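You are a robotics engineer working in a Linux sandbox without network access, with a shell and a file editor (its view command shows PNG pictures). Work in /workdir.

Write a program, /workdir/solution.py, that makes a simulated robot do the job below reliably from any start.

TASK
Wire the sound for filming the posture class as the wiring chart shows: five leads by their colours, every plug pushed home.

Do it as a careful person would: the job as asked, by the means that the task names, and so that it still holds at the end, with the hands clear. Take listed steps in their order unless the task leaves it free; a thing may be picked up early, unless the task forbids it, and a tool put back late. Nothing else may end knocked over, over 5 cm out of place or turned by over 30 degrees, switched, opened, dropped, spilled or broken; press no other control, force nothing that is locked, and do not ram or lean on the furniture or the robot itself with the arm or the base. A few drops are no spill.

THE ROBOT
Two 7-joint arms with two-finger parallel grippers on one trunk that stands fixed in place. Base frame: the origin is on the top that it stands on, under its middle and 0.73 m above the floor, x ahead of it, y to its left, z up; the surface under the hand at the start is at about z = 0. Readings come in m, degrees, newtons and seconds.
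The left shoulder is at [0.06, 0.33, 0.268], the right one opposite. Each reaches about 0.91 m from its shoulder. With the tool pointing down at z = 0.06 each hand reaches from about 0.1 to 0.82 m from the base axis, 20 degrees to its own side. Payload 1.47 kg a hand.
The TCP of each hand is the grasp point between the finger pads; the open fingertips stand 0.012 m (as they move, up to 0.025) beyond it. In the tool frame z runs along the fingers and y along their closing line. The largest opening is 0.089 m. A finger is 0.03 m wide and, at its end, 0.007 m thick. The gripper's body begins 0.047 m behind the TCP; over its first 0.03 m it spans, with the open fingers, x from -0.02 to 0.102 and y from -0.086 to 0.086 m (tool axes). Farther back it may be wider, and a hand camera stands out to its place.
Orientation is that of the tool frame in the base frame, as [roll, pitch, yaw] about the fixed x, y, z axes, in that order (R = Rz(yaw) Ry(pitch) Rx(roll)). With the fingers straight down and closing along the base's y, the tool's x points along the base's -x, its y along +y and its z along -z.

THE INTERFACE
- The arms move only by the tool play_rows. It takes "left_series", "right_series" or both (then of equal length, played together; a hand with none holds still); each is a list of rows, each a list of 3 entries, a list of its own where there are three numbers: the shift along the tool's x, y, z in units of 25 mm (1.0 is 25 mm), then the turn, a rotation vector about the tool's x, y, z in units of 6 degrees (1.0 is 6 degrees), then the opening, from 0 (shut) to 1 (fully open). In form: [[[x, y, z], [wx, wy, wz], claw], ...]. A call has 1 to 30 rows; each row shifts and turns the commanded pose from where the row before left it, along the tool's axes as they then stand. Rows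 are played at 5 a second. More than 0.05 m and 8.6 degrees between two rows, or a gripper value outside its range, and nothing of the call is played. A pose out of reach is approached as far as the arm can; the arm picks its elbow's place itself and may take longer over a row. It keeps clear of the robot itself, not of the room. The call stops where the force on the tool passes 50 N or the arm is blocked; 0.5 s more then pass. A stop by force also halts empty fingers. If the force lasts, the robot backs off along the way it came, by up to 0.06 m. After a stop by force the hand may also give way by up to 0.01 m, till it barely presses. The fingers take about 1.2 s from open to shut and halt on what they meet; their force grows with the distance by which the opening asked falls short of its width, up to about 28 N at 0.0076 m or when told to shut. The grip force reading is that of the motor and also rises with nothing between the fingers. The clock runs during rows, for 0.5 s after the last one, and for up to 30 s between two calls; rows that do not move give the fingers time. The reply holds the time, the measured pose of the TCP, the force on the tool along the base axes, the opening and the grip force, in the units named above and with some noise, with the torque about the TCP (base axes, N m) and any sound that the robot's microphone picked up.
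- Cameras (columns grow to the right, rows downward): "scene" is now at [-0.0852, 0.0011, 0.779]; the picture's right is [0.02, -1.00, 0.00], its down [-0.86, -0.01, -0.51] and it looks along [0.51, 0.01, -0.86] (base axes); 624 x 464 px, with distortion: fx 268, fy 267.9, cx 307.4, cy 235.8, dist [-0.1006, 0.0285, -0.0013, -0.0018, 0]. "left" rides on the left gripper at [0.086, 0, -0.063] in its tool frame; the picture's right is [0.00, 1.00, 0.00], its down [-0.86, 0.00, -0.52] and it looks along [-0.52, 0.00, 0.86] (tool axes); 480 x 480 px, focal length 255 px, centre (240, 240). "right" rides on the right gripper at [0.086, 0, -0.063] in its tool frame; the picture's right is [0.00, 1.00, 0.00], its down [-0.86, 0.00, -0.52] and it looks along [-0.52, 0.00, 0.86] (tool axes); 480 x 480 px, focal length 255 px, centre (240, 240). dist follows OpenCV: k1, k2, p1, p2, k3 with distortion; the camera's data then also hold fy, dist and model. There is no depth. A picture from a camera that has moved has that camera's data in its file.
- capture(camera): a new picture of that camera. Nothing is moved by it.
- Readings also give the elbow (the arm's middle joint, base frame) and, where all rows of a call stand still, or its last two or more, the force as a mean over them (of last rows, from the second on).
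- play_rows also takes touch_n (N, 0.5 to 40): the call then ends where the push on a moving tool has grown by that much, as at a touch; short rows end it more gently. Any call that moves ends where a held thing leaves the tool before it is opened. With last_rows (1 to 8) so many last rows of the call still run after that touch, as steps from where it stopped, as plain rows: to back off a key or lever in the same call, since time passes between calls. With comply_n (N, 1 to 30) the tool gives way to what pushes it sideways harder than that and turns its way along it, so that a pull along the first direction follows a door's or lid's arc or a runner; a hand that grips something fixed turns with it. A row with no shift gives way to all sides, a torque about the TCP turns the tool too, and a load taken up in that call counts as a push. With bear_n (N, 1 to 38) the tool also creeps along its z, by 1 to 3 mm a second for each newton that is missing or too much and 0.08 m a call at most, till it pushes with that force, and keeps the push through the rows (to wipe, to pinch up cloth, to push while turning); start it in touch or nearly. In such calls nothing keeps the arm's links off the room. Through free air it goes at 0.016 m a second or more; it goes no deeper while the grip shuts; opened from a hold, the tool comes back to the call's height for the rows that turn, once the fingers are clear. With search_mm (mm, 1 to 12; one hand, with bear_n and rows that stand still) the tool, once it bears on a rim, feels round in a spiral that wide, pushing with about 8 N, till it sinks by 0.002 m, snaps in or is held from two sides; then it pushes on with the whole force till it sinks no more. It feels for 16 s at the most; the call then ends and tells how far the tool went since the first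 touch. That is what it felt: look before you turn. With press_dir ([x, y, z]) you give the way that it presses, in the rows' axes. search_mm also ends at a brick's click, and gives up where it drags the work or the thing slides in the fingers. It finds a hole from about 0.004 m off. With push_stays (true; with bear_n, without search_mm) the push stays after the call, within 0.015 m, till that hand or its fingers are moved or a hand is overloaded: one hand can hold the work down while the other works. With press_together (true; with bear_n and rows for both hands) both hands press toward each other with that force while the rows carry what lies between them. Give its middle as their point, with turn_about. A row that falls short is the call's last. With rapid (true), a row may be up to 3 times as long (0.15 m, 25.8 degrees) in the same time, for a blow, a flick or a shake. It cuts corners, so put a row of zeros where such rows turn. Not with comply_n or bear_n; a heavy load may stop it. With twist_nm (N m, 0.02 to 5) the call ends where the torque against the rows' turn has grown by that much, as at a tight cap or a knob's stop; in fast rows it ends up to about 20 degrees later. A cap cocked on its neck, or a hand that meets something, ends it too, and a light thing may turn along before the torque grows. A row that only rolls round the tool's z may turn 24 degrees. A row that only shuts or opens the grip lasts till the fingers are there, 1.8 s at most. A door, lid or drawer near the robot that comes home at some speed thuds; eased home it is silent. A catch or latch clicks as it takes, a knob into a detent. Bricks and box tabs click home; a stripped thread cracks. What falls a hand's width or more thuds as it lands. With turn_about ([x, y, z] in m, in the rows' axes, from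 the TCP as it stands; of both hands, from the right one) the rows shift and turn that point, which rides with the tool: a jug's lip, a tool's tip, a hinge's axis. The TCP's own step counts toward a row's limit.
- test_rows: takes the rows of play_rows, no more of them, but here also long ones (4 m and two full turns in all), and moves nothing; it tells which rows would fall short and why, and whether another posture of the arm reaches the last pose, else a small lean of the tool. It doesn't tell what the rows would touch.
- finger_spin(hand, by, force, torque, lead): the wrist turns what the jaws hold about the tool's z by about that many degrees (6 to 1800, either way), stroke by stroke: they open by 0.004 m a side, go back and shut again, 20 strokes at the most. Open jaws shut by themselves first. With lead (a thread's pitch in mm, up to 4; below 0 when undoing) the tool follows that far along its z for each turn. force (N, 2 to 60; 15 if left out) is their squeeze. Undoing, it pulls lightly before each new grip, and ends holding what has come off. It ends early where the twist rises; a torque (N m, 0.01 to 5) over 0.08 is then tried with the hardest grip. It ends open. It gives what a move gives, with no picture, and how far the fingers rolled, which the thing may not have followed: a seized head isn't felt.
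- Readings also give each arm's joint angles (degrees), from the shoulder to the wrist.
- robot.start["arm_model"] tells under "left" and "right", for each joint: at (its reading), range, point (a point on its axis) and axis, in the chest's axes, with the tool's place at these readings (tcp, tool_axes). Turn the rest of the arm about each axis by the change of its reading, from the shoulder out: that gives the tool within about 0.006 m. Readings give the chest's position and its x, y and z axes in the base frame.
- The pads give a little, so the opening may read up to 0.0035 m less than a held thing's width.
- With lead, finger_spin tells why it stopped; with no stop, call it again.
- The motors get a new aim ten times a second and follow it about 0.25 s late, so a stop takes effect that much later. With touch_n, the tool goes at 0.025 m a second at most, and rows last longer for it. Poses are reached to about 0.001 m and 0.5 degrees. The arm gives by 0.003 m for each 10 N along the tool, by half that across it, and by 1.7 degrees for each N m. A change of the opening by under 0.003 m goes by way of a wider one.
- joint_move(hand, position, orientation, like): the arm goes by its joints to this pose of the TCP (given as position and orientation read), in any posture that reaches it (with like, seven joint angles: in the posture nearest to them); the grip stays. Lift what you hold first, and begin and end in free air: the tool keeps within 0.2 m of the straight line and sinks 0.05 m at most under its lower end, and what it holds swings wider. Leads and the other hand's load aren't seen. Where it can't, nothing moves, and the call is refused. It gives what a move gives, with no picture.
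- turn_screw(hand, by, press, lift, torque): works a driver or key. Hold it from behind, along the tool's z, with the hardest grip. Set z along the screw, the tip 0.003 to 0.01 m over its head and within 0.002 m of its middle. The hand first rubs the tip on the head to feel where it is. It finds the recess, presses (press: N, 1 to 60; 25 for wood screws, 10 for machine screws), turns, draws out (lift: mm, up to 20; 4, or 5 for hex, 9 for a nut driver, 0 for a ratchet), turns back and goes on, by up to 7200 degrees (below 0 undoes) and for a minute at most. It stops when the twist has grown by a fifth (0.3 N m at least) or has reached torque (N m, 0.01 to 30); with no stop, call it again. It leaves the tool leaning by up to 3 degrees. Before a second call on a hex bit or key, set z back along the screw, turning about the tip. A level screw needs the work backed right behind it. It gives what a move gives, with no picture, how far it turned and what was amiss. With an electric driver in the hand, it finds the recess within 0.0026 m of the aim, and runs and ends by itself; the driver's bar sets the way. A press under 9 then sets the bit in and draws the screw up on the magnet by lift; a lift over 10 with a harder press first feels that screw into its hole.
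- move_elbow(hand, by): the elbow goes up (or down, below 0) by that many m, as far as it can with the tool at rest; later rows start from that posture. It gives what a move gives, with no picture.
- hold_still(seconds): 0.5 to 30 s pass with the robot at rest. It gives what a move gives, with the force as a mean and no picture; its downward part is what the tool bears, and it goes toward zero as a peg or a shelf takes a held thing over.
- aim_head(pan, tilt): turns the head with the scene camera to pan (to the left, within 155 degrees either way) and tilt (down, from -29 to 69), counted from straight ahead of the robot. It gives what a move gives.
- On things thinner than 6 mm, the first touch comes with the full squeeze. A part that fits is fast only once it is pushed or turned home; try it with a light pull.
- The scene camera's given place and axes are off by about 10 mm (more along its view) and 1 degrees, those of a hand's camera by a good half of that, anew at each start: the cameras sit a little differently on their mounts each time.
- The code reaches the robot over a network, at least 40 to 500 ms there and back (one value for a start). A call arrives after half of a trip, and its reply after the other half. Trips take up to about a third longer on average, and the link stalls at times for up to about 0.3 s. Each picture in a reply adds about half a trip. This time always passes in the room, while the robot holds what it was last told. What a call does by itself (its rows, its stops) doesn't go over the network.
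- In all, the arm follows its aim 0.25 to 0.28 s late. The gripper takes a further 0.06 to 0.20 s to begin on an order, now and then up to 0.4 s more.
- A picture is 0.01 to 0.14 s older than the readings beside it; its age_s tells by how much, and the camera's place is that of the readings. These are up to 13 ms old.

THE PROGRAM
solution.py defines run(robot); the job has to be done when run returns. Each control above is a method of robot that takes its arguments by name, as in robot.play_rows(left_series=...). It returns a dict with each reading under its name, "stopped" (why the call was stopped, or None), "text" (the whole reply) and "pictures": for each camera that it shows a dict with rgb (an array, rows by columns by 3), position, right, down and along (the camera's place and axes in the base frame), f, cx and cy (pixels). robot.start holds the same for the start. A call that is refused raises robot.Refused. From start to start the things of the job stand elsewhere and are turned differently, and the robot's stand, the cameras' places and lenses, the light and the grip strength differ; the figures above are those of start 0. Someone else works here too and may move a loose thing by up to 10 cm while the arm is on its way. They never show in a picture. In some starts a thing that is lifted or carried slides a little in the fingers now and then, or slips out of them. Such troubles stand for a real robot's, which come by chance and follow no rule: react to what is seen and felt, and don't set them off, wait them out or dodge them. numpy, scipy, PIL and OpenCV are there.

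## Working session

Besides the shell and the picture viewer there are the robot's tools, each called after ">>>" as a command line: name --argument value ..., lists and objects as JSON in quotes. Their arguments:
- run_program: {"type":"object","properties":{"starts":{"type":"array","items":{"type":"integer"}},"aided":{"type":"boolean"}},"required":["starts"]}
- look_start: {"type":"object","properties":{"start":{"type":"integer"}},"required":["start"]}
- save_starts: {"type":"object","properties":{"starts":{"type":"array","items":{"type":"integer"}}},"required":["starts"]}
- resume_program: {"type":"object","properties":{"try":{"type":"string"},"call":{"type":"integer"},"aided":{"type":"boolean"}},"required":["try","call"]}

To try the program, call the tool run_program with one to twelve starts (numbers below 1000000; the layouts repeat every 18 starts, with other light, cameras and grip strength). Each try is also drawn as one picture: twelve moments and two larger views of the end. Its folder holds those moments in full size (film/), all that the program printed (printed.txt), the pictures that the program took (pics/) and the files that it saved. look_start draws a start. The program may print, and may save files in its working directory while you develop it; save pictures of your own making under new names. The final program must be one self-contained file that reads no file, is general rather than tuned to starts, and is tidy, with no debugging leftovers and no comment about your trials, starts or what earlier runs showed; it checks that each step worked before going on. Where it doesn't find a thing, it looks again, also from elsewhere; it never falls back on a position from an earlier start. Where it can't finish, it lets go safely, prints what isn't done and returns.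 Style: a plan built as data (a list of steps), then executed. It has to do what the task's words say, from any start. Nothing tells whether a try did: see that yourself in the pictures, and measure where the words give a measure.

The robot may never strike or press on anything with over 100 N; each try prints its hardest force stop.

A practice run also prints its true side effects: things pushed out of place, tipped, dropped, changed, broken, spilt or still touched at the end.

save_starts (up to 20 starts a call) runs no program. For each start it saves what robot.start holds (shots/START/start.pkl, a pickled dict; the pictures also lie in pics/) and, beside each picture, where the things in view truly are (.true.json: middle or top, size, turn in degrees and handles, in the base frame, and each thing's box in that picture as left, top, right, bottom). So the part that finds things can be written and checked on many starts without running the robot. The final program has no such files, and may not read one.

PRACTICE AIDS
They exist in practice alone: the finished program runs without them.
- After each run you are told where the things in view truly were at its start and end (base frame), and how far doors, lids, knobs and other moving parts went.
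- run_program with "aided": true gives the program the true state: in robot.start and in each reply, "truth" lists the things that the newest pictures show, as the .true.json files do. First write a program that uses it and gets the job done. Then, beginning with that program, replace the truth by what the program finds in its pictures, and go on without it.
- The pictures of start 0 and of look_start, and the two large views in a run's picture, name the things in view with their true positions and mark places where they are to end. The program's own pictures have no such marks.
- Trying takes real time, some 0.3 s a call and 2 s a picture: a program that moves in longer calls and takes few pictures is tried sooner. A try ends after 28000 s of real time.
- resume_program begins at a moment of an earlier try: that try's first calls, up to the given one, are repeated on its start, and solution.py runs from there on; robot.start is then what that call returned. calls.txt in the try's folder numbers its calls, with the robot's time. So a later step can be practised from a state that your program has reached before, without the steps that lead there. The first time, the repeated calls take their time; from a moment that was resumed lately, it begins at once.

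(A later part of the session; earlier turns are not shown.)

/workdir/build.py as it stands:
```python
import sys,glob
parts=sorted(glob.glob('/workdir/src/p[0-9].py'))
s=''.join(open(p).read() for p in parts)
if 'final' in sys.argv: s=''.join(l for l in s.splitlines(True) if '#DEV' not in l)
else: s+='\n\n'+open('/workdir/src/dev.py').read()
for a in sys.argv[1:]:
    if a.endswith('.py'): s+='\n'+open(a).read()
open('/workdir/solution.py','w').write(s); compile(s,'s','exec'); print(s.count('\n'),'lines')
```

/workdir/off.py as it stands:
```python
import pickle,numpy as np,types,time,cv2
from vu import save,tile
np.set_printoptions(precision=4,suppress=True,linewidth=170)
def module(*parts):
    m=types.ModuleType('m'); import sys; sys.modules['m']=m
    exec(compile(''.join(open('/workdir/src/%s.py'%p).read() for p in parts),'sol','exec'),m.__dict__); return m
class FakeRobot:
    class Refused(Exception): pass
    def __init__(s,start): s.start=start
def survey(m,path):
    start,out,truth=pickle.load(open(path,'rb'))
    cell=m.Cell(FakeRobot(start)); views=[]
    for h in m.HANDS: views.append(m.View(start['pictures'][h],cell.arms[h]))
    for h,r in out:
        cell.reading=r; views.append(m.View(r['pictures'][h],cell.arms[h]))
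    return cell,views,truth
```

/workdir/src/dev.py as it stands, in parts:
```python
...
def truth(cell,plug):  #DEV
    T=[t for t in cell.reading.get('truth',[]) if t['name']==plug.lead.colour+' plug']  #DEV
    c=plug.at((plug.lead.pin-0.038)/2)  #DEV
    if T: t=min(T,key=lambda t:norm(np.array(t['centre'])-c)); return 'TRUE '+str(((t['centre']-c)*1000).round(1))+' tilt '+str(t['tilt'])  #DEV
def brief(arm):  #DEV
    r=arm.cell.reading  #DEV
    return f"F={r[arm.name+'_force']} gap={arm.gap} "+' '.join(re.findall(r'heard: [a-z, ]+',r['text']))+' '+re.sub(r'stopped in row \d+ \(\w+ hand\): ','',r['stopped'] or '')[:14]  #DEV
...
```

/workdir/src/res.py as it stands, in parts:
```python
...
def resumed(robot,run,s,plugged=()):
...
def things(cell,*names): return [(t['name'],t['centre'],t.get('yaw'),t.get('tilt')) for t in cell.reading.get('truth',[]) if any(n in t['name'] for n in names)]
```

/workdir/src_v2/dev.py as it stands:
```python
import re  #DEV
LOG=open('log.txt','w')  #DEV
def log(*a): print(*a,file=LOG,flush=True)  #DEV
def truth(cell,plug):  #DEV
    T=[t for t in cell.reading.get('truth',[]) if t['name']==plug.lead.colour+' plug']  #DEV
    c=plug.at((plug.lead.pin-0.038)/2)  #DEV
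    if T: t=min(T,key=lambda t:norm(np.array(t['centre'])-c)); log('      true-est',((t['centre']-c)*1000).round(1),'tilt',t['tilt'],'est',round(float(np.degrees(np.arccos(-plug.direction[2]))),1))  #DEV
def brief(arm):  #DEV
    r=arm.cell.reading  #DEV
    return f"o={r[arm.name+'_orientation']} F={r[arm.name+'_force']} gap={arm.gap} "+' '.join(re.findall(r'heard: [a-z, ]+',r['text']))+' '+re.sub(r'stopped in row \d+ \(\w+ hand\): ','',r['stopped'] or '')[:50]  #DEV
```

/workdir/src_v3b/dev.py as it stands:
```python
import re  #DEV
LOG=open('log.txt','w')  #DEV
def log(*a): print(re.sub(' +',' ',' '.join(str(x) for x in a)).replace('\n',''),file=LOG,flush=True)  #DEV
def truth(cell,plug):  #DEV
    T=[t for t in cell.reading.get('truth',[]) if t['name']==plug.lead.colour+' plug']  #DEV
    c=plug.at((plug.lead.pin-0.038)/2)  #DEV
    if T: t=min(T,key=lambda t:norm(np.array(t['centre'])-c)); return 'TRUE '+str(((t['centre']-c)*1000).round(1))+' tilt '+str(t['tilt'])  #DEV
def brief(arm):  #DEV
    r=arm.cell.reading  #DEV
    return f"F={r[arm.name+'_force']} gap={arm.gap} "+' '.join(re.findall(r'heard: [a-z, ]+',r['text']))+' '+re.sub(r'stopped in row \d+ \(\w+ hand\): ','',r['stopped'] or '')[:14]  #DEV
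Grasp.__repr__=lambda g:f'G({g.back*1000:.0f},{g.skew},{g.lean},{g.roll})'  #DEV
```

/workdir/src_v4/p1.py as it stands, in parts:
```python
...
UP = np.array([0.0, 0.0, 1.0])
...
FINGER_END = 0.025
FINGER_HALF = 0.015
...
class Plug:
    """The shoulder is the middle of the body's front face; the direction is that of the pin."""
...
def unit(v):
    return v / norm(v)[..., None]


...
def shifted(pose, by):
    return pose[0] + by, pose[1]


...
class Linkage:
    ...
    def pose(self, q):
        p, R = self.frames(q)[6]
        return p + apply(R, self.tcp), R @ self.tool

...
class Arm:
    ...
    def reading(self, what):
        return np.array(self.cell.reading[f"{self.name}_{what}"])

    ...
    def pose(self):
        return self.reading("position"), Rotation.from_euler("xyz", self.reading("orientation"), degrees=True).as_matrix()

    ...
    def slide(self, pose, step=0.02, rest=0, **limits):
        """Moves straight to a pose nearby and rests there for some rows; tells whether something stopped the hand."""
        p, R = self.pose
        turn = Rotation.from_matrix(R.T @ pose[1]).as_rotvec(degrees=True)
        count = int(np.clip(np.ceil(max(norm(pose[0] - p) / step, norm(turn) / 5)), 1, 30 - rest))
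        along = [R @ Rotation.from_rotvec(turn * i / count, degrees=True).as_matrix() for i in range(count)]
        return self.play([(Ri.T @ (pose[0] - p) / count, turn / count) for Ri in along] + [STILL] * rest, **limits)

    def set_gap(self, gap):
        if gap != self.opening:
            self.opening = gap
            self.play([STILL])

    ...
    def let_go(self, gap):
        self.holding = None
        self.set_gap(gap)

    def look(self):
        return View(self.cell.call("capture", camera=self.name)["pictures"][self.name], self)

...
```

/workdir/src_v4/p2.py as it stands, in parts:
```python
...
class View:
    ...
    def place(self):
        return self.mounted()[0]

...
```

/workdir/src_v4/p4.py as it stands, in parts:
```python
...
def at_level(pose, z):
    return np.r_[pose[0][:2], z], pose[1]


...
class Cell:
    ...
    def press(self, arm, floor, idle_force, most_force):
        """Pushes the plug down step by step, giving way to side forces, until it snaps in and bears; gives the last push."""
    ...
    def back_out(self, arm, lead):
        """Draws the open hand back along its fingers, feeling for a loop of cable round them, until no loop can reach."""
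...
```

```bash
cd /workdir && cat src/p2.py
```

```text
# ---------------------------------------------------------------- pictures

class View:
    """A hand camera's picture; its pose includes the arm's present estimate of the camera's mounting error."""

    def __init__(self, picture, arm):
        self.arm, self.rgb = arm, np.asarray(picture["rgb"])
        self.given_place = np.array(picture["position"], float)
        self.given_axes = np.stack([picture["right"], picture["down"], picture["along"]], axis=1).astype(float)
        self.focal, self.middle = picture["f"], np.array([picture["cx"], picture["cy"]])
        self.hand_pose, self.gap = arm.pose, arm.gap
        self.tints = {}

    def mounted(self, mount=None):
        mount = self.arm.mount if mount is None else mount
        return self.given_place + self.given_axes @ mount[:3], self.given_axes @ Rotation.from_rotvec(mount[3:]).as_matrix()

    @property
    def place(self):
        return self.mounted()[0]

    def project(self, points, mount=None):
        """Column and row of points, counted from the middle of the first pixel."""
        place, axes = self.mounted(mount)
        local = (points - place) @ axes
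        return self.focal * local[..., :2] / np.maximum(local[..., 2:], 1e-3) + self.middle - 0.5

    def ray(self, pixel):
        return unit(self.mounted()[1] @ np.r_[(pixel + 0.5 - self.middle) / self.focal, 1.0])

    def at_height(self, pixel, z):
        ray = self.ray(pixel)
        return self.place + ray * (z - self.place[2]) / ray[2]

    def sees(self, points, border=5):
        pixels = self.project(points)
        return np.all((pixels > border) & (pixels < np.array(self.rgb.shape[1::-1]) - 1 - border), axis=-1)

    def sample(self, image, points, outside=0.0):
        pixels = self.project(points).astype(np.float32)
        return cv2.remap(image, pixels[..., 0], pixels[..., 1], cv2.INTER_LINEAR,
                         borderMode=cv2.BORDER_CONSTANT, borderValue=outside)

    @property
    def grey(self):
        return self.rgb.astype(np.float32).mean(axis=2)

    def tint(self, lead):
        """How fully each pixel has the lead's colour, from 0 to 1."""
        if lead not in self.tints:
            rgb = cv2.GaussianBlur(self.rgb.astype(np.float32), (0, 0), 0.6) / self.arm.white.astype(np.float32)
            chroma = rgb @ np.exp(1j * np.radians(np.array([0, 120, 240]) - lead.hue)).astype(np.complex64)
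            pure = chroma.real - 3.5 * np.maximum(np.abs(chroma.imag) - 0.14 * chroma.real - 3, 0)
            self.tints[lead] = np.clip((pure / (rgb.max(axis=2) + 25) / lead.saturation - 0.15) / 0.7, 0, 1)
        return self.tints[lead]

    def unhidden(self):
        """1 where no finger covers the picture, else 0."""
        (p, R), mask = self.hand_pose, np.ones(self.rgb.shape[:2], np.float32)
        for side in (-1, 1):
            for xs, ys, zs in (((-0.016, 0.016), (0, 0.009), (-0.02, 0.026)), ((-0.018, 0.018), (0.002, 0.042), (-0.06, -0.018))):
                corners = np.array([(x, side * (self.gap / 2 + y), z) for x, y, z in product(xs, ys, zs)])
                pixels = np.round(self.project(p + corners @ R.T)).astype(np.int32)
                cv2.fillConvexPoly(mask, cv2.convexHull(pixels), 0.0)
        return mask


def sheet(centre, ahead, left, half_length, half_width, step):
    """Points of a flat sheet: the rows run against the first direction, the columns against the second."""
    rows, columns = (step * np.arange(round(half / step), -round(half / step) - 1, -1) for half in (half_length, half_width))
    return centre + rows[:, None, None] * ahead + columns[None, :, None] * left


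def level_grid(centre, half_length, half_width, step, azimuth=0.0):
    return sheet(centre, heading(azimuth), heading(azimuth + 90), half_length, half_width, step)


def correlation(image, pattern, least_contrast):
    """Normalised correlation with a pattern of odd size, centred on each pixel; low where the image is flat."""
    pattern = (pattern - pattern.mean()) / pattern.std() / pattern.size
    size = pattern.shape[::-1]
    variance = cv2.blur(image * image, size) - cv2.blur(image, size) ** 2
    return cv2.filter2D(image, -1, pattern.astype(np.float32)) / np.sqrt(np.maximum(variance, least_contrast ** 2))


def peaks(score, least, apart):
    """Local maxima as (row, column, value), to a fraction of a pixel, best first."""
    tops = (score == cv2.dilate(score, np.ones((apart, apart), np.uint8))) & (score > least)
    found = []
    for i, j in np.argwhere(tops[1:-1, 1:-1]) + 1:
        offsets = [(a - c) / (2 * min(a - 2 * b + c, -1e-9)) for a, b, c in (score[i - 1:i + 2, j], score[i, j - 1:j + 2])]
        found.append((i + offsets[0], j + offsets[1], float(score[i, j])))
    return sorted(found, key=lambda peak: -peak[2])


def grid_point(grid, row, column):
    return grid[0, 0] + (grid[1, 0] - grid[0, 0]) * row + (grid[0, 1] - grid[0, 0]) * column


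def colour_cast(views):
    """The colour of the pale table in these pictures, relative to grey."""
    pixels = np.concatenate([view.rgb[:270:4, ::4].reshape(-1, 3) for view in views]).astype(float)
    brightness = pixels.mean(axis=1)
    pale = (brightness > np.median(brightness)) & (pixels.max(axis=1) < 250)
    return np.median(pixels[pale] / brightness[pale, None], axis=0) if pale.any() else np.ones(3)


# ---------------------------------------------------------------- sockets

def find_rings(view, centre, half_length, half_width, scales=(1.0,), least=0.84):
    """Pixels of the white socket rings that show about a level area, best first."""
    step = 0.0006
    grid = level_grid(centre, half_length + 0.014, half_width + 0.014, step)
    image = view.sample(view.grey, grid)
    score = np.zeros_like(image)
    for scale in scales:
        half = round(1.35 * RING_RADIUS * scale / step)
        r = np.hypot(*np.mgrid[-half:half + 1, -half:half + 1]) * step / scale
        for hole in HOLE_RADII:
            ring = np.clip((RING_RADIUS - r) / 0.0016 + 0.5, 0, 1) * np.clip((r - hole) / 0.0016 + 0.5, 0, 1)
            score = np.maximum(score, correlation(image, ring, 12))
    spots = [grid_point(grid, row, column) for row, column, _ in peaks(score, least, 21)]
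    return [view.project(spot) for spot in spots if view.sees(spot, 14)]


def nearest_point(places, rays):
    across = np.eye(3) - rays[:, :, None] * rays[:, None, :]
    return np.linalg.solve(across.sum(axis=0) + 1e-9 * np.eye(3), apply(across, places).sum(axis=0))


def group_sightings(sightings, tolerance, least_views):
    """Sorts (view, pixel) sightings into groups whose rays meet in one point on top of a device."""
    places = np.array([view.place for view, _ in sightings])
    rays = np.array([view.ray(pixel) for view, pixel in sightings])
    heights = np.arange(0.02, 0.1, tolerance / 3)
    trials = (places[:, None] + rays[:, None] * ((heights - places[:, 2:]) / rays[:, 2:])[..., None]).reshape(-1, 3)
    misses = norm(np.cross(trials[:, None] - places, rays))
    groups = []
    while True:
        best = np.maximum(1 - (misses / tolerance) ** 2, 0).sum(axis=1).argmax()
        members = {}
        for i in np.argsort(-misses[best]):
            if misses[best, i] < tolerance:
                members[sightings[i][0]] = i
        chosen = list(members.values())
        if len(chosen) < least_views:
            return groups
        misses[:, chosen] = np.inf
        if norm(np.cross(rays[chosen][:, None], rays[chosen])).max() > 0.2:
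            groups.append((nearest_point(places[chosen], rays[chosen]), [sightings[i] for i in chosen]))


def calibrate(arms, groups):
    """Fits both cameras' mounting errors and the rings' places to the sightings; gives the typical miss in pixels."""
    by_view = {}
    for k, (_, sightings) in enumerate(groups):
        for view, pixel in sightings:
            by_view.setdefault(view, []).append((k, *pixel))
    by_view = {view: np.array(rows) for view, rows in by_view.items()}

    def misses(x):
        mounts, points = dict(zip(arms, x[:12].reshape(2, 6))), x[12:].reshape(-1, 3)
        errors = [view.project(points[rows[:, 0].astype(int)], mounts[view.arm]) - rows[:, 1:] for view, rows in by_view.items()]
        return np.r_[np.concatenate(errors).ravel() / 0.25, x[:12] / np.tile([0.008] * 3 + [0.015] * 3, 2)]

    guess = np.concatenate([arm.mount for arm in arms] + [point for point, _ in groups])
    fit = least_squares(misses, guess, loss="soft_l1", x_scale=0.001, max_nfev=60)
    for arm, mount in zip(arms, fit.x[:12].reshape(2, 6)):
        arm.mount = mount
    return np.median(np.abs(fit.fun[:-12])) * 0.25


def label_pattern(label, step):
    """The word as it is printed before its socket, white on black."""
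    sheet = Image.new("L", (400, 80))
    ImageDraw.Draw(sheet).text((10, 10), label, fill=255, font=ImageFont.load_default(48), stroke_width=1)
    width, height = PANELS[label].lettering
    word = np.asarray(sheet.crop(sheet.getbbox()).resize((round(width / step), round(height / step)), Image.BOX), np.float32)
    rows, columns = (round(size / step) + 1 - have for size, have in zip((0.009, 0.036), word.shape))
    word = np.pad(word, ((rows // 2, rows - rows // 2), (columns // 2, columns - columns // 2)))
    return cv2.GaussianBlur(word, (0, 0), 0.0007 / step)


def read_label(place, views, labels):
    """For each label: how well it matches the print before the ring, and the device's turn at the best match."""
    step, turns = 0.0005, np.arange(-60, 61, 2.5)
    patterns, greys = [label_pattern(label, step) for label in labels], [view.grey for view in views]
    scores = []
    for turn in turns:
        grid = level_grid(place - heading(turn) * LABEL_AHEAD, 0.005, 0.019, step, turn)
        strip = np.mean([view.sample(grey, grid) for view, grey in zip(views, greys)], axis=0)
        scores.append([cv2.matchTemplate(strip, pattern, cv2.TM_CCOEFF_NORMED).max() for pattern in patterns])
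    return np.max(scores, axis=0), turns[np.argmax(scores, axis=0)]


def name_sockets(groups, least_merit):
    """Gives each label the ring whose print and height suit it, where there is one."""
    labels = list(PANELS)
    if not groups:
        return {}
    readings = [read_label(place, [view for view, _ in sightings], labels) for place, sightings in groups]
    tops = np.array([PANELS[label].top for label in labels])
    merit = np.array([match - np.minimum(np.abs(place[2] - tops) / 0.02, 1) for (match, _), (place, _) in zip(readings, groups)])
    merit = np.maximum(merit, least_merit)
    log('merits', merit.max(axis=0).round(2))  #DEV
    return {labels[j]: Socket(labels[j], groups[i][0], readings[i][1][j])
            for i, j in zip(*linear_sum_assignment(-merit)) if merit[i, j] > least_merit}
```

View /workdir/start0/pics/000_scene.png

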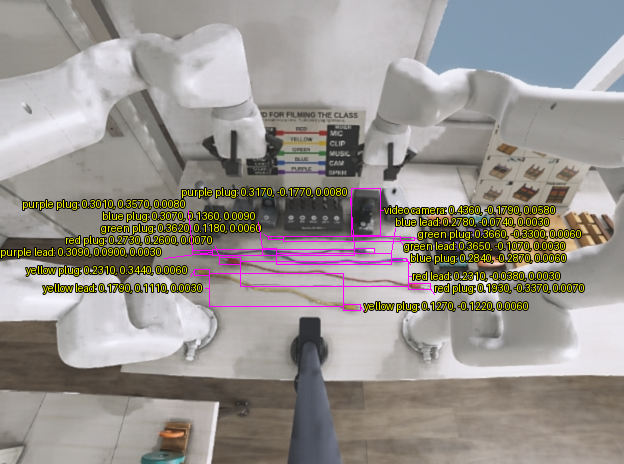

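```bash
cd /workdir && cat dv.py pv.py sb.py lg.py replay.py | cut -c1-260; python3 sb.py 23 | cut -c1-170 | head -70
```

```text
# dv.py RUN cols size start:time ... -> pictures before / hover / done of the attempt starting at that time (hand zoom)
import sys
from pv import *
ims=[]; size=int(sys.argv[3])
for a in sys.argv[4:]:
    a=a.split(':'); P=pictures(sys.argv[1],a[0]); t0=float(a[1])
    T=[float(l.split()[-1]) for l in open('runs/%03d_start%s/log.txt'%(int(sys.argv[1]),a[0])) if l.startswith('==')]
    t1=min([t for t in T if t>t0+1],default=1e9)
    sel=[p for p in P if t0<p[0][1]<=t1+.1]
    low=[i for i,p in enumerate(sel) if load(p[1])['position'][2]<.12 and load(p[1])['along'][2]>-.5]
    for (c,t),f in sel[low[0]-1:low[0]+3] if low else sel[-4:]:
        im=cv2.imread(f)[:,:,::-1][130:430,90:390]
        if load(f)['along'][2]>-.5 and load(f)['down'][2]>0: im=im[::-1,::-1]
        im=cv2.resize((255*(im/255.)**.8).astype(np.uint8),(size,size),interpolation=cv2.INTER_CUBIC).copy()
        cv2.putText(im,f'{a[0]} t{t:.0f} c{c}',(3,14),0,0.5,(255,0,255),1); ims.append(im)
save('a',tile(ims,int(sys.argv[2])))
# pv.py RUN cols size  start:time[:n][:o] ...   -> the n pictures from that time on (o = top-down ortho)
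import sys,glob,cv2
from vu import *
def pictures(run,s):
    d='runs/%03d_start%s'%(int(run),s)
    ts=[(int(l.split()[0]),float(l.split()[1])) for l in open(d+'/calls.txt') if 'capture' in l]
    fs=[f for f in sorted(glob.glob(d+'/pics/*.png'),key=lambda f:int(f.split('/')[-1].split('_')[0])) if '/000_' not in f]
    return list(zip(ts[-len(fs):],fs))
if __name__=='__main__':
  ims=[]; size=int(sys.argv[3])
  for a in sys.argv[4:]:
    a=a.split(':'); P=pictures(sys.argv[1],a[0]); n=int(a[2]) if len(a)>2 else 1
    sel=[p for p in P if p[0][1]>=float(a[1])][:n] if n>0 else [p for p in P if p[0][1]<=float(a[1])][n:]
    for (c,t),f in sel:
        im=cv2.imread(f)[:,:,::-1]
        if len(a)>3 and a[3]=='c': im=im[60:330,105:375]
        if len(a)>3 and a[3]=='h': im=im[170:440,105:375]
        im=cv2.resize((255*(im/255.)**.85).astype(np.uint8),(size,size),interpolation=cv2.INTER_AREA if size<len(im) else cv2.INTER_CUBIC).copy()
        cv2.putText(im,f'{a[0]} t{t:.0f} c{c} '+f.split('/')[-1][:-4],(3,14),0,0.5,(255,0,255),1); ims.append(im)
  save('a',tile(ims,int(sys.argv[2])))
import sys,glob,re
for d in sorted(glob.glob('runs/%03d_*'%int(sys.argv[1])),key=lambda d:int(d.split('start')[1])):
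    t=0; out=[]
    for l in open(d+'/log.txt'):
        if l.startswith('=='): t=l.split()[-1]
        if l.startswith('SETBACK') or 'EMPTY' in l or (l.startswith('DONE') and 'False' in l): out.append(f'  {float(t):.0f} '+re.sub(r'SETBACK |plug the |lead into |the ','',l.strip())[:95])
    print(d[5:],'refused',open(d+'/log.txt').read().count('refused joint'),'lays',open(d+'/log.txt').read().count('\nlay ')); print('\n'.join(out)) if out else 0
# lg.py RUN start:time[:n] ... -> log of the attempt(s) beginning at that time
import sys,glob
for a in sys.argv[2:]:
    a=a.split(':'); t=float(a[1]); n=int(a[2]) if len(a)>2 else 1; k=0; print('---',a)
    for l in open('runs/%03d_start%s/log.txt'%(int(sys.argv[1]),a[0])):
        if l.startswith('==') and float(l.split()[-1])>=t-1: k+=1
        if 0<k<=n or (t==0 and k==0): print(l.rstrip()[:200])
from off import *
from vu import load
from pv import pictures
import os,re,sys
m=module('p1','p2','p3','p4','dev'); m.log=lambda *a:None
def view(cell,f,gap=0.089):
    h='left' if 'left' in f else 'right'; arm=cell.arms[h]; v0=m.View(cell.robot.start['pictures'][h],arm); v=m.View(load(f),arm)
    p0,R0=cell.start_pose[h]; Rt=v.given_axes@v0.given_axes.T@R0; v.hand_pose=(v.given_place-Rt@R0.T@(v0.given_place-p0),Rt); v.gap=gap; return v
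def cell_at(run,s,t,n=2):
    cell=m.Cell(FakeRobot(pickle.load(open(f'shots/{s%18}/start.pkl','rb')))); cell.start_pose={h:a.pose for h,a in cell.arms.items()}
    P=pictures(run,s); c=f'v/cell{run}_{s}.pkl'; arms=list(cell.arms.values())
    if not os.path.exists(c):
        t0=[float(l.split()[-1]) for l in open(f'runs/{run:03d}_start{s}/log.txt') if l.startswith('==')][0]; V=[view(cell,f) for (_,tt),f in P if tt<t0][:18]
        S=[(v,p) for v in V for p in m.find_rings(v,np.array([0.45,0,0.045]),0.15,0.58,scales=(0.93,1.1))]
        for tol in (0.014,0.004): G=m.group_sightings(S,tol,2); m.calibrate(arms,G)
        K=m.name_sockets(m.group_sightings(S,0.002,2),.25)
        pickle.dump(({k:(x.place,x.turn) for k,x in K.items()},[(a.mount,m.colour_cast([v for v in V if v.arm is a])) for a in arms]),open(c,'wb'))
    K,A=pickle.load(open(c,'rb')); cell.sockets={k:m.Socket(k,*x) for k,x in K.items()}
    for a,(mo,w) in zip(arms,A): a.mount,a.white=mo,w
    now=0
    for l in open(f'runs/{run:03d}_start{s}/log.txt'):
        if l.startswith('=='): now=float(l.split()[-1]); lead=[x for x in m.LEADS if x.colour==l.split()[1]][0]
        if now>=t-1: break
        if l.startswith('DONE'): cell.sockets[re.match(r'DONE (.*) (True|False)',l)[1]].lead=lead
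    cell.views=[view(cell,f) for (c,tt),f in P if tt>t+.2 and load(f)['position'][2]>.3][:n]
    return cell
L={l.colour[0]:l for l in m.LEADS}
def why(cell,plug):
    out={}
    for g in m.SHIFTING_GRASPS:
        if not cell.has_room(g,plug): k='room'
        elif g.crowding(plug,cell.views)>60: k='crowd'
        else:
            pose=g.pose(plug); k=''
            for a in cell.arms.values():
                for i,(ps,mg) in enumerate(m.picking_stops(pose,pose[0][2]+.04)):
                    q=a.linkage.postures(ps)
                    if not len(q): k+=f' ik{i}'; break
                    th,ro=a.clearance(q[::3],gap=g.gap(plug.lead),other_at=m.Arm.PARKED)
                    if not ((th>mg)&(ro>.005)).any(): k+=f' thing{i}' if not (th>mg).any() else f' robot{i}'; break
                else: k+=' ok'
        out[k]=out.get(k,0)+1
    return out
if __name__=='__main__':
  for a in sys.argv[2:]:
    s,t,c=a.split(':'); cell=cell_at(int(sys.argv[1]),int(s),float(t))
    for p in cell.loose_plugs(L[c],cell.views)[:2]:
        print(a,p.shoulder.round(3),round(m.azimuth_of(p.direction)),'dev %.3f'%m.box_distance(p.at(-.014),cell.device_boxes()),why(cell,p))
023_start1 refused 1 lays 2
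  774 DONE SPKR IN False TRUE [-0. 1.5 12.7] tilt 2
023_start4 refused 4 lays 3
  290 green MUSIC OUT right arm has no clear way
  308 green MUSIC OUT right arm has no clear way
  320 green MUSIC left arm has no clear way
  334 green MUSIC left arm has no clear way
023_start5 refused 1 lays 4
023_start6 refused 2 lays 17
  774 purple SPKR IN purple lead is caught on something
  874 purple SPKR IN right arm was stopped on its way: stopped (right hand): held thing left tool; co
  969 purple SPKR hand met something over purple plug
  1007 purple SPKR hand met something over purple plug
  1358 red MIC red plug could not be taken so that it fits MIC
  1587 red MIC red plug could not be taken so that it fits MIC
  1804 red MIC red plug could not be taken so that it fits MIC
023_start7 refused 1 lays 6
  970 purple SPKR no hand can get at purple plug
  998 purple SPKR hand met something over purple plug
  1349 purple SPKR purple plug is not where it was seen
  1410 purple SPKR purple plug is not where it was seen
  1471 purple SPKR purple plug is not where it was seen
  1518 purple SPKR purple plug is not where it was seen
  1577 purple SPKR purple plug is not where it was seen
  1626 purple SPKR purple plug is not where it was seen
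023_start8 refused 1 lays 5
023_start9 refused 4 lays 7
  853 yellow CLIP left arm was stopped on its way: stopped (left hand): force on tool passed its limi
  968 DONE CLIP False TRUE [ 0.8 -0.8 2.2] tilt 1
  1370 DONE SPKR False TRUE [-0.8 -0.3 4.8] tilt 1
023_start10 refused 0 lays 5
  1328 DONE MIC False TRUE [-0. 0.9 2.8] tilt 1
023_start11 refused 4 lays 3
  68 green MUSIC OUT pin did not find hole
  295 green MUSIC hand met something over green plug
  334 green MUSIC left arm has no clear way
  749 DONE CLIP False TRUE [0.3 0.5 2.7] tilt 2
  1182 DONE MUSIC False TRUE [-0.1 -0.1 2.7] tilt 1
023_start12 refused 1 lays 3
023_start14 refused 0 lays 9
  561 blue CAM IN left arm has no clear way
  609 blue CAM IN hand met something over blue plug
023_start16 refused 1 lays 7
  162 green MUSIC OUT green lead is caught on something
  391 green MUSIC hand met something over green plug
  422 green MUSIC hand met something over green plug
  850 yellow CLIP no hand can get at yellow plug
  882 yellow CLIP no hand can get at yellow plug
  1246 DONE SPKR False TRUE [ 0.9 -0.5 10.6] tilt 2
  1423 red MIC OUT right arm has no clear way
  1796 green MUSIC green lead is caught on something
```

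```bash
cd /workdir && python3 dv.py 23 4 330 10:1328 11:749 11:1182 9:1370
```

```text
(no output)
```

View /workdir/v/a.png

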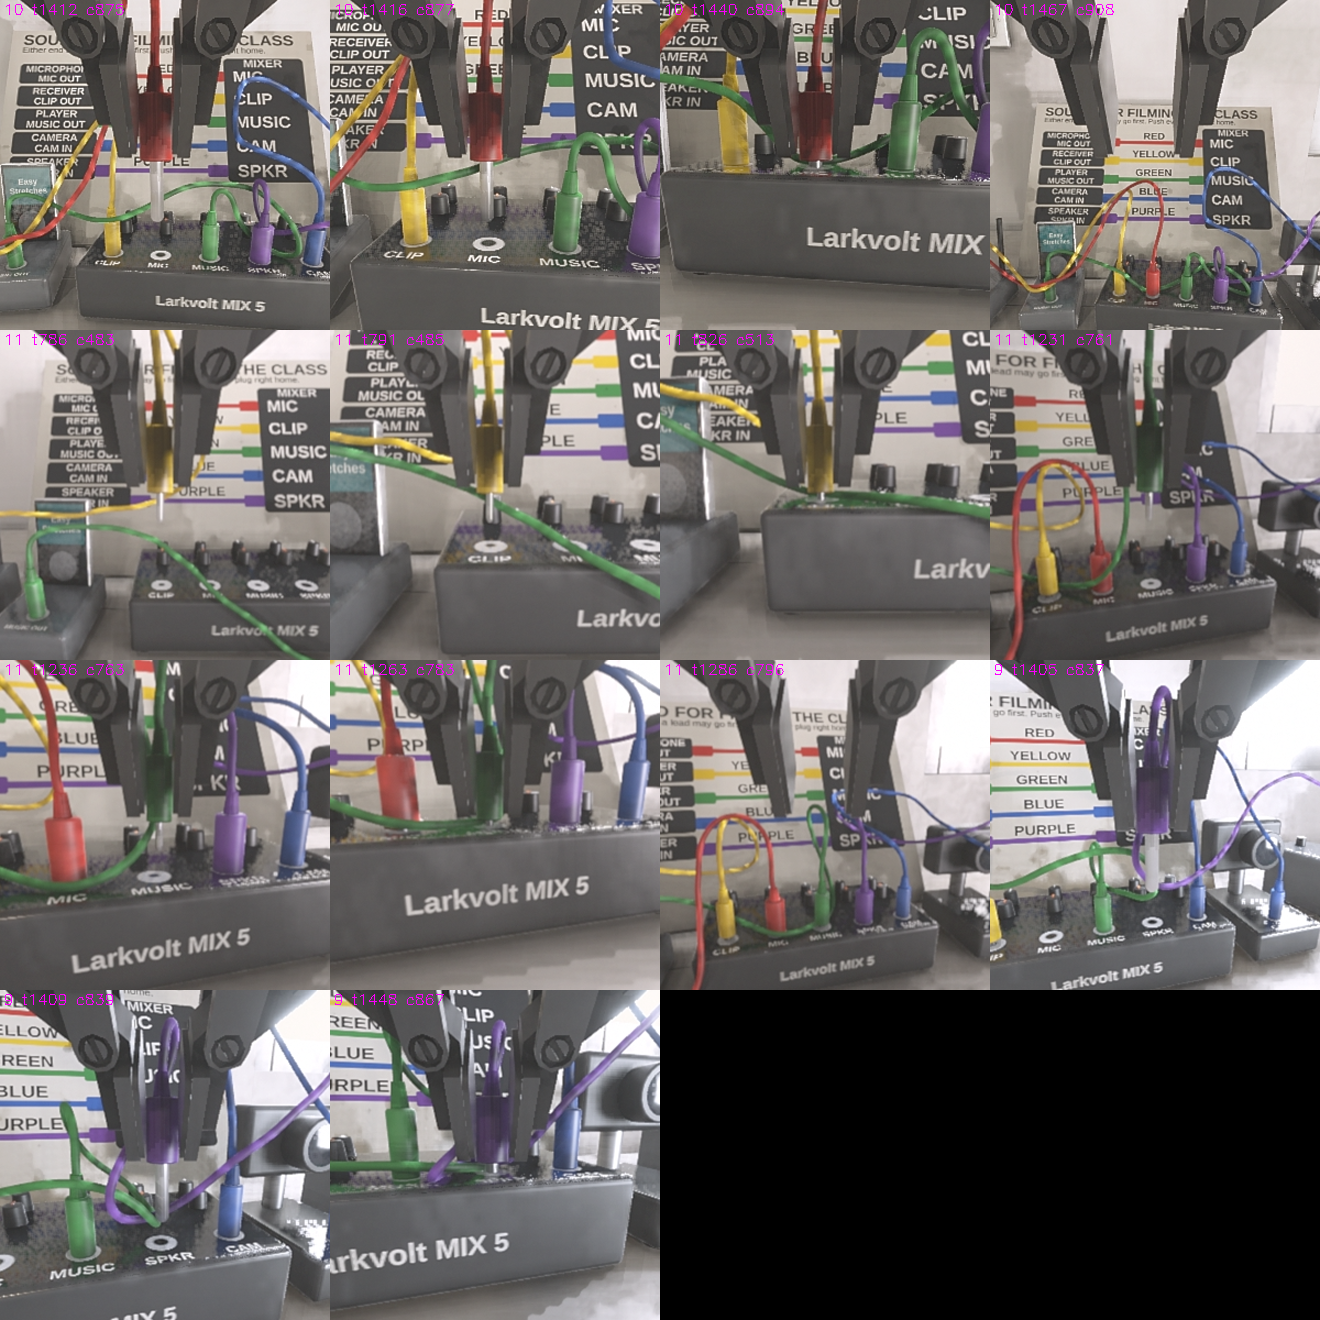

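```bash
cd /workdir && python3 lg.py 23 1:774 16:1246 10:1328 11:749 | grep -E "^---|push|DONE|AFRESH|hover|try|straight" | cut -c1-130; grep -h AFRESH runs/023_*/log.txt
```

```text
--- ['1', '774']
hover slid -0.6 side -0.6 ring [ 0.1 -0.7 0. ] TRUE [-0.6 1.7 0.1] tilt 4 F=[0.8, -0.6, -1.0] gap=0.0149
 try [ 1.9 -0.2 -8.6] F=[-2.5, 0.3, -0.2] gap=0.0149
 push [ 0.4 -0.1 20.7] F=[-4.1, 0.9, 5.3] gap=0.0149
 push [ 0.7 -0.3 19.3] F=[-3.3, 0.8, 8.6] gap=0.0149
 push [ 0.5 -0.5 18.4] F=[-1.9, 1.4, 9.7] gap=0.0149
 push [-0.2 -0.9 14.2] F=[0.1, -0.5, 8.1] gap=0.0149
 push [-0.3 -1.1 12.7] F=[-3.2, -2.7, 12.3] gap=0.0149
 push [-0.3 -1.2 11.9] F=[-2.9, -1.4, 18.2] gap=0.0149
DONE SPKR IN False TRUE [-0. 1.5 12.7] tilt 2
 push [ 0.3 -0.6 1.9] F=[0.5, -3.6, 4.9] gap=0.0149
 push [ 0.1 -0.3 0.5] F=[-2.1, -1.0, 9.2] gap=0.0149
 push [ 0.2 -0.3 -2.2] F=[-0.1, -2.6, 9.5] gap=0.0149
 push [ 0.7 -0. -3.6] F=[-3.3, 1.7, 15.8] gap=0.0149
 push [ 1. -0.1 -3.7] F=[-2.1, 3.3, 22.8] gap=0.0149
 push [ 1.2 -0.4 -3.7] F=[-1.9, 1.6, 26.3] gap=0.0149
 push [ 1.3 -0.5 -3.7] F=[-2.8, 0.7, 33.7] gap=0.0149
AFRESH SPKR IN False TRUE [-2. 1.5 7.7] tilt 1
--- ['16', '1246']
hover slid -0.2 side 0.9 ring None TRUE [-0.7 1.3 -0.3] tilt 5 F=[-1.2, -1.0, -2.2] gap=0.0148
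 try [ 4.4 0. -7.6] F=[-2.5, -0.6, 0.1] gap=0.0148
straighten 3.2 TRUE [-2.6 -0.4 0.2] tilt 3 F=[-1.3, -0.2, -0.8] gap=0.0148
 push [-0.1 0.3 18.9] F=[-0.7, -0.1, 3.0] gap=0.0148
 push [ 0.4 0.5 17.4] F=[-2.6, -1.7, 5.3] gap=0.0148
 push [ 1.3 0.9 16.3] F=[-3.6, -3.2, 11.2] gap=0.0148
 push [ 1. 0.5 15.5] F=[-2.5, -0.8, 14.6] gap=0.0148
 push [-0.9 0.3 10.3] F=[-2.0, -0.4, 7.7] gap=0.0148
 push [-1. 0.4 9.6] F=[-4.8, -0.9, 15.8] gap=0.0148
 push [-0.1 0.6 8.5] F=[-6.5, -2.0, 19.8] gap=0.0148
DONE SPKR False TRUE [ 0.9 -0.5 10.6] tilt 2
 push [0. 0.3 1.8] F=[-2.5, 1.0, 8.8] gap=0.015
 push [ 0.4 0.8 -0.9] F=[-2.4, 2.1, 9.6] gap=0.015
 push [ 0.2 0.5 -2.8] F=[-1.0, 3.7, 11.0] gap=0.015
 push [ 0.2 0.5 -3.9] F=[-3.6, 2.2, 17.5] gap=0.015
 push [ 0.3 0.6 -4. ] F=[-5.1, -0.8, 23.7] gap=0.015
 push [ 0.6 0.8 -4.1] F=[-7.2, 0.3, 33.2] gap=0.015
AFRESH SPKR False TRUE [-0.1 -0.5 5.6] tilt 1
--- ['10', '1328']
hover slid -0.6 side -0.4 ring [ 0.5 -0.8 0. ] TRUE [ 0.3 0.2 -0.3] tilt 1 F=[0.2, -0.1, -0.4] gap=0.0146
 try [ 0.2 0.2 -7.9] F=[-0.8, 0.8, 0.0] gap=0.0146
 push [ 0. -0.4 19.6] F=[-0.9, 0.5, 2.5] gap=0.0146
 push [ 0.1 -0.6 16.3] F=[-0.1, 0.0, 3.8] gap=0.0146
 push [ 0.1 -0.2 13.3] F=[0.4, 0.3, 3.6] gap=0.0146
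 push [-0.4 -0.4 12.3] F=[-0.8, -0.5, 4.2] gap=0.0146
 push [-0.3 -0.4 11. ] F=[-1.3, 0.2, 9.2] gap=0.0146
 push [ 0.5 -0.8 9.8] F=[-1.4, 0.6, 11.8] gap=0.0146
 push [ 0.4 -1.1 6.7] F=[0.1, 0.0, 8.8] gap=0.0146
 push [ 0.4 -0.8 4.1] F=[0.0, -0.9, 9.9] gap=0.0146
 push [ 0.1 -0.7 3. ] F=[-1.4, -0.7, 15.5] gap=0.0146
 push [ 0. -0.6 2.8] F=[-1.7, -0.5, 18.6] gap=0.0146
DONE MIC False TRUE [-0. 0.9 2.8] tilt 1
 push [ 0. 0. -1.3] F=[-2.0, -4.0, 5.0] gap=0.0148
 push [ 0.4 -0.2 -1.4] F=[-3.7, -1.8, 10.3] gap=0.0148
 push [ 0.5 -0.4 -1.7] F=[-2.2, -1.3, 13.9] gap=0.0148
 push [ 0.6 -0.6 -2.1] F=[-2.9, -1.2, 18.5] gap=0.0148
 push [ 0.7 -0.9 -2.6] F=[-3.6, -0.7, 24.0] gap=0.0148
 push [ 0.7 -1.3 -2.9] F=[-0.9, -1.1, 28.0] gap=0.0148
AFRESH MIC False TRUE [-0. 1.9 2.8] tilt 1
 push [ 0. -0.2 7. ] F=[-2.6, 5.4, 7.9] gap=0.0149
 push [ 0.4 -0.6 6.9] F=[-2.4, 4.7, 10.9] gap=0.0149
 push [ 0.4 -0.8 6.8] F=[-1.8, 3.3, 14.3] gap=0.0149
 push [ 0.4 -0.8 6.5] F=[-0.8, 2.3, 18.9] gap=0.0149
 push [ 0.4 -1.2 4.9] F=[-1.4, 3.0, 21.3] gap=0.0149
 push [ 0.1 -0.8 4.4] F=[-0.7, 3.7, 23.7] gap=0.0149
 push [-0.1 -0.7 2. ] F=[-1.0, 1.3, 24.1] gap=0.0149
 push [ 0.5 -1.2 0.9] F=[-1.1, 2.2, 27.6] gap=0.0149
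AFRESH MIC False TRUE [-0. 0.9 1.8] tilt 1
 push [ 0.5 -0.1 6.7] F=[-4.7, 4.6, 7.2] gap=0.0149
 push [ 0.8 -0.5 6.6] F=[-2.7, 4.0, 9.1] gap=0.0149
 push [ 0.5 -0.9 6.5] F=[-2.6, 3.4, 15.1] gap=0.0149
 push [ 0.2 -1.2 5.2] F=[-1.3, 3.4, 17.7] gap=0.0149
 push [ 0.1 -1.3 5.1] F=[-0.9, 1.9, 20.6] gap=0.0149
 push [ 0.1 -1.3 5. ] F=[-1.5, 1.6, 25.1] gap=0.0149
 push [ 0.2 -1. 2.3] F=[0.7, 1.2, 24.8] gap=0.0149
 push [ 0.1 -1.2 1. ] F=[0.5, 0.2, 26.9] gap=0.0149
 push [ 0. -1.1 -0.2] F=[-1.7, -0.3, 31.8] gap=0.0149
AFRESH MIC False TRUE [-0. 1.9 1.8] tilt 2
 push [0.1 0.3 7.5] F=[-1.7, -1.0, 6.4] gap=0.0149
 push [0.3 0.4 6.5] F=[-0.9, -2.4, 12.0] gap=0.0149
 push [-0. 0.9 6.1] F=[-1.6, -2.3, 17.9] gap=0.0149
 push [0.4 1.4 5.8] F=[-1.5, -1.7, 22.3] gap=0.0149
 push [0.4 1.7 5.5] F=[-1.0, -0.8, 25.1] gap=0.0149
 push [0.2 1.1 2. ] F=[-0.1, 1.3, 24.0] gap=0.0149
 push [ 0.3 1.2 -0. ] F=[0.2, 0.2, 25.2] gap=0.0149
 push [ 0.2 0.9 -3.6] F=[1.7, 3.3, 23.0] gap=0.0149
 push [ 0.3 0.3 -4.7] F=[-1.6, 1.4, 28.2] gap=0.0149
AFRESH MIC False TRUE [-0. 0.9 1.8] tilt 1
--- ['11', '749']
hover slid -0.2 side 0.1 ring [0.1 0.2 0. ] TRUE [-0.5 0.7 -0.9] tilt 3 F=[-0.2, 0.0, 0.0] gap=0.0116
 try [ 0.9 0.3 -5.1] F=[-0.4, -1.5, 3.6] gap=0.0116
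 push [-0.2 0. 6.8] F=[-0.8, -1.5, 5.7] gap=0.0116
 push [-0.4 0.1 5.8] F=[0.0, -1.1, 8.2] gap=0.0116
 push [-0.1 0.2 5.1] F=[-2.0, -1.2, 11.6] gap=0.0116
 push [0.2 1.1 3.5] F=[-2.7, -4.0, 15.4] gap=0.0118
 push [0. 1.6 3.1] F=[-1.6, -2.4, 20.2] gap=0.0118
DONE CLIP False TRUE [0.3 0.5 2.7] tilt 2
 push [-0.1 0.4 -1. ] F=[-2.1, -0.4, 7.3] gap=0.0119
 push [ 0. 0.6 -2.2] F=[-1.9, -0.3, 10.9] gap=0.0119
 push [ 0.1 1. -3.3] F=[-1.7, -0.4, 13.5] gap=0.0119
 push [ 0.1 1.3 -3.5] F=[-1.9, -1.3, 18.4] gap=0.012
 push [-0.1 1.3 -4. ] F=[-3.3, -2.1, 24.0] gap=0.012
 push [-0.1 1.5 -4.1] F=[-1.5, -1.4, 28.0] gap=0.012
AFRESH CLIP False TRUE [-1.7 -0.5 2.7] tilt 2
AFRESH SPKR IN False TRUE [-2. 1.5 7.7] tilt 1
AFRESH SPKR IN True TRUE [-2. 0.5 0.7] tilt 1
AFRESH MIC False TRUE [-0. 1.9 2.8] tilt 1
AFRESH MIC False TRUE [-0. 0.9 1.8] tilt 1
AFRESH MIC False TRUE [-0. 1.9 1.8] tilt 2
AFRESH MIC False TRUE [-0. 0.9 1.8] tilt 1
AFRESH CLIP False TRUE [-1.7 -0.5 2.7] tilt 2
AFRESH MUSIC False TRUE [-1.1 -0.1 2.7] tilt 3
AFRESH CLIP True TRUE [ 0. -0.1 -0.3] tilt 1
AFRESH MUSIC False TRUE [-1.1 0.9 2.7] tilt 3
AFRESH MUSIC False TRUE [-1.1 -0.1 2.7] tilt 4
AFRESH SPKR False TRUE [-0.1 -0.5 5.6] tilt 1
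AFRESH CLIP False TRUE [-0.2 -0.8 2.2] tilt 1
AFRESH SPKR False TRUE [-0.8 -0.3 3.8] tilt 1
AFRESH SPKR False TRUE [-1.6 -0.9 2.8] tilt 1
AFRESH CLIP True TRUE [-1.4 -0.2 -0.9] tilt 1
AFRESH SPKR False TRUE [-1.6 -0.9 1.8] tilt 2
AFRESH SPKR False TRUE [-0.6 -0.9 1.8] tilt 1
```

```bash
cd /workdir
cat > src/x_a.py <<'E'
def run(robot):
    t=robot.start['time']
    s,label={826:(11,'CLIP'),1440:(10,'MIC'),1263:(11,'MUSIC'),1448:(9,'SPKR')}.get(min((826,1440,1263,1448),key=lambda x:abs(x-t)))
    cell=resumed(robot,23,s); socket=cell.sockets[label]; lead=socket.lead
    arm=[a for a in cell.arms.values() if a.opening==0][0]
    def show(w): arm.look(); print(w,((arm.pose[0]-home[0])*1000).round(1),brief(arm),truth(cell,Plug(lead,socket.place,-UP)),things(cell,'mixer')[:1])
    p,R=arm.pose; corner=(p+R@[FINGER_HALF,0,FINGER_END])
    print('corner',((corner-socket.place)*1000).round(1))
    home=(p+UP*(socket.place[2]+.003-corner[2]),R); ahead=unit(R[:,2]*[1,1,0])
    show('start'); arm.let_go(2*lead.radius+.009)
    def afresh():
        arm.slide(shifted(home,UP*.010+ahead*.004),step=.004,rest=3); idle=arm.reading('force'); show('regrip')
        arm.set_gap(0.0); cell.press(arm,home[0][2]+.001,idle,19); show(f'pressed {cell.snapped}'); arm.let_go(2*lead.radius+.009); return cell.snapped
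    for a,b in ((-.003,.026),(-.003,.032),(.022,-.004)):
        start,end=(shifted(home,ahead*d-UP*.0025) for d in (a,b))
        arm.slide(shifted(start,UP*.01),step=.005,touch_n=4); arm.slide(start,step=.002,touch_n=3); show('down')
        arm.slide(at_level(end,arm.pose[0][2]),step=.002,touch_n=8); show('raked')
        if afresh(): break
    cell.back_out(arm,lead); show('out')
E
python3 build.py src/res.py src/x_a.py
```

```text
1739 lines
```

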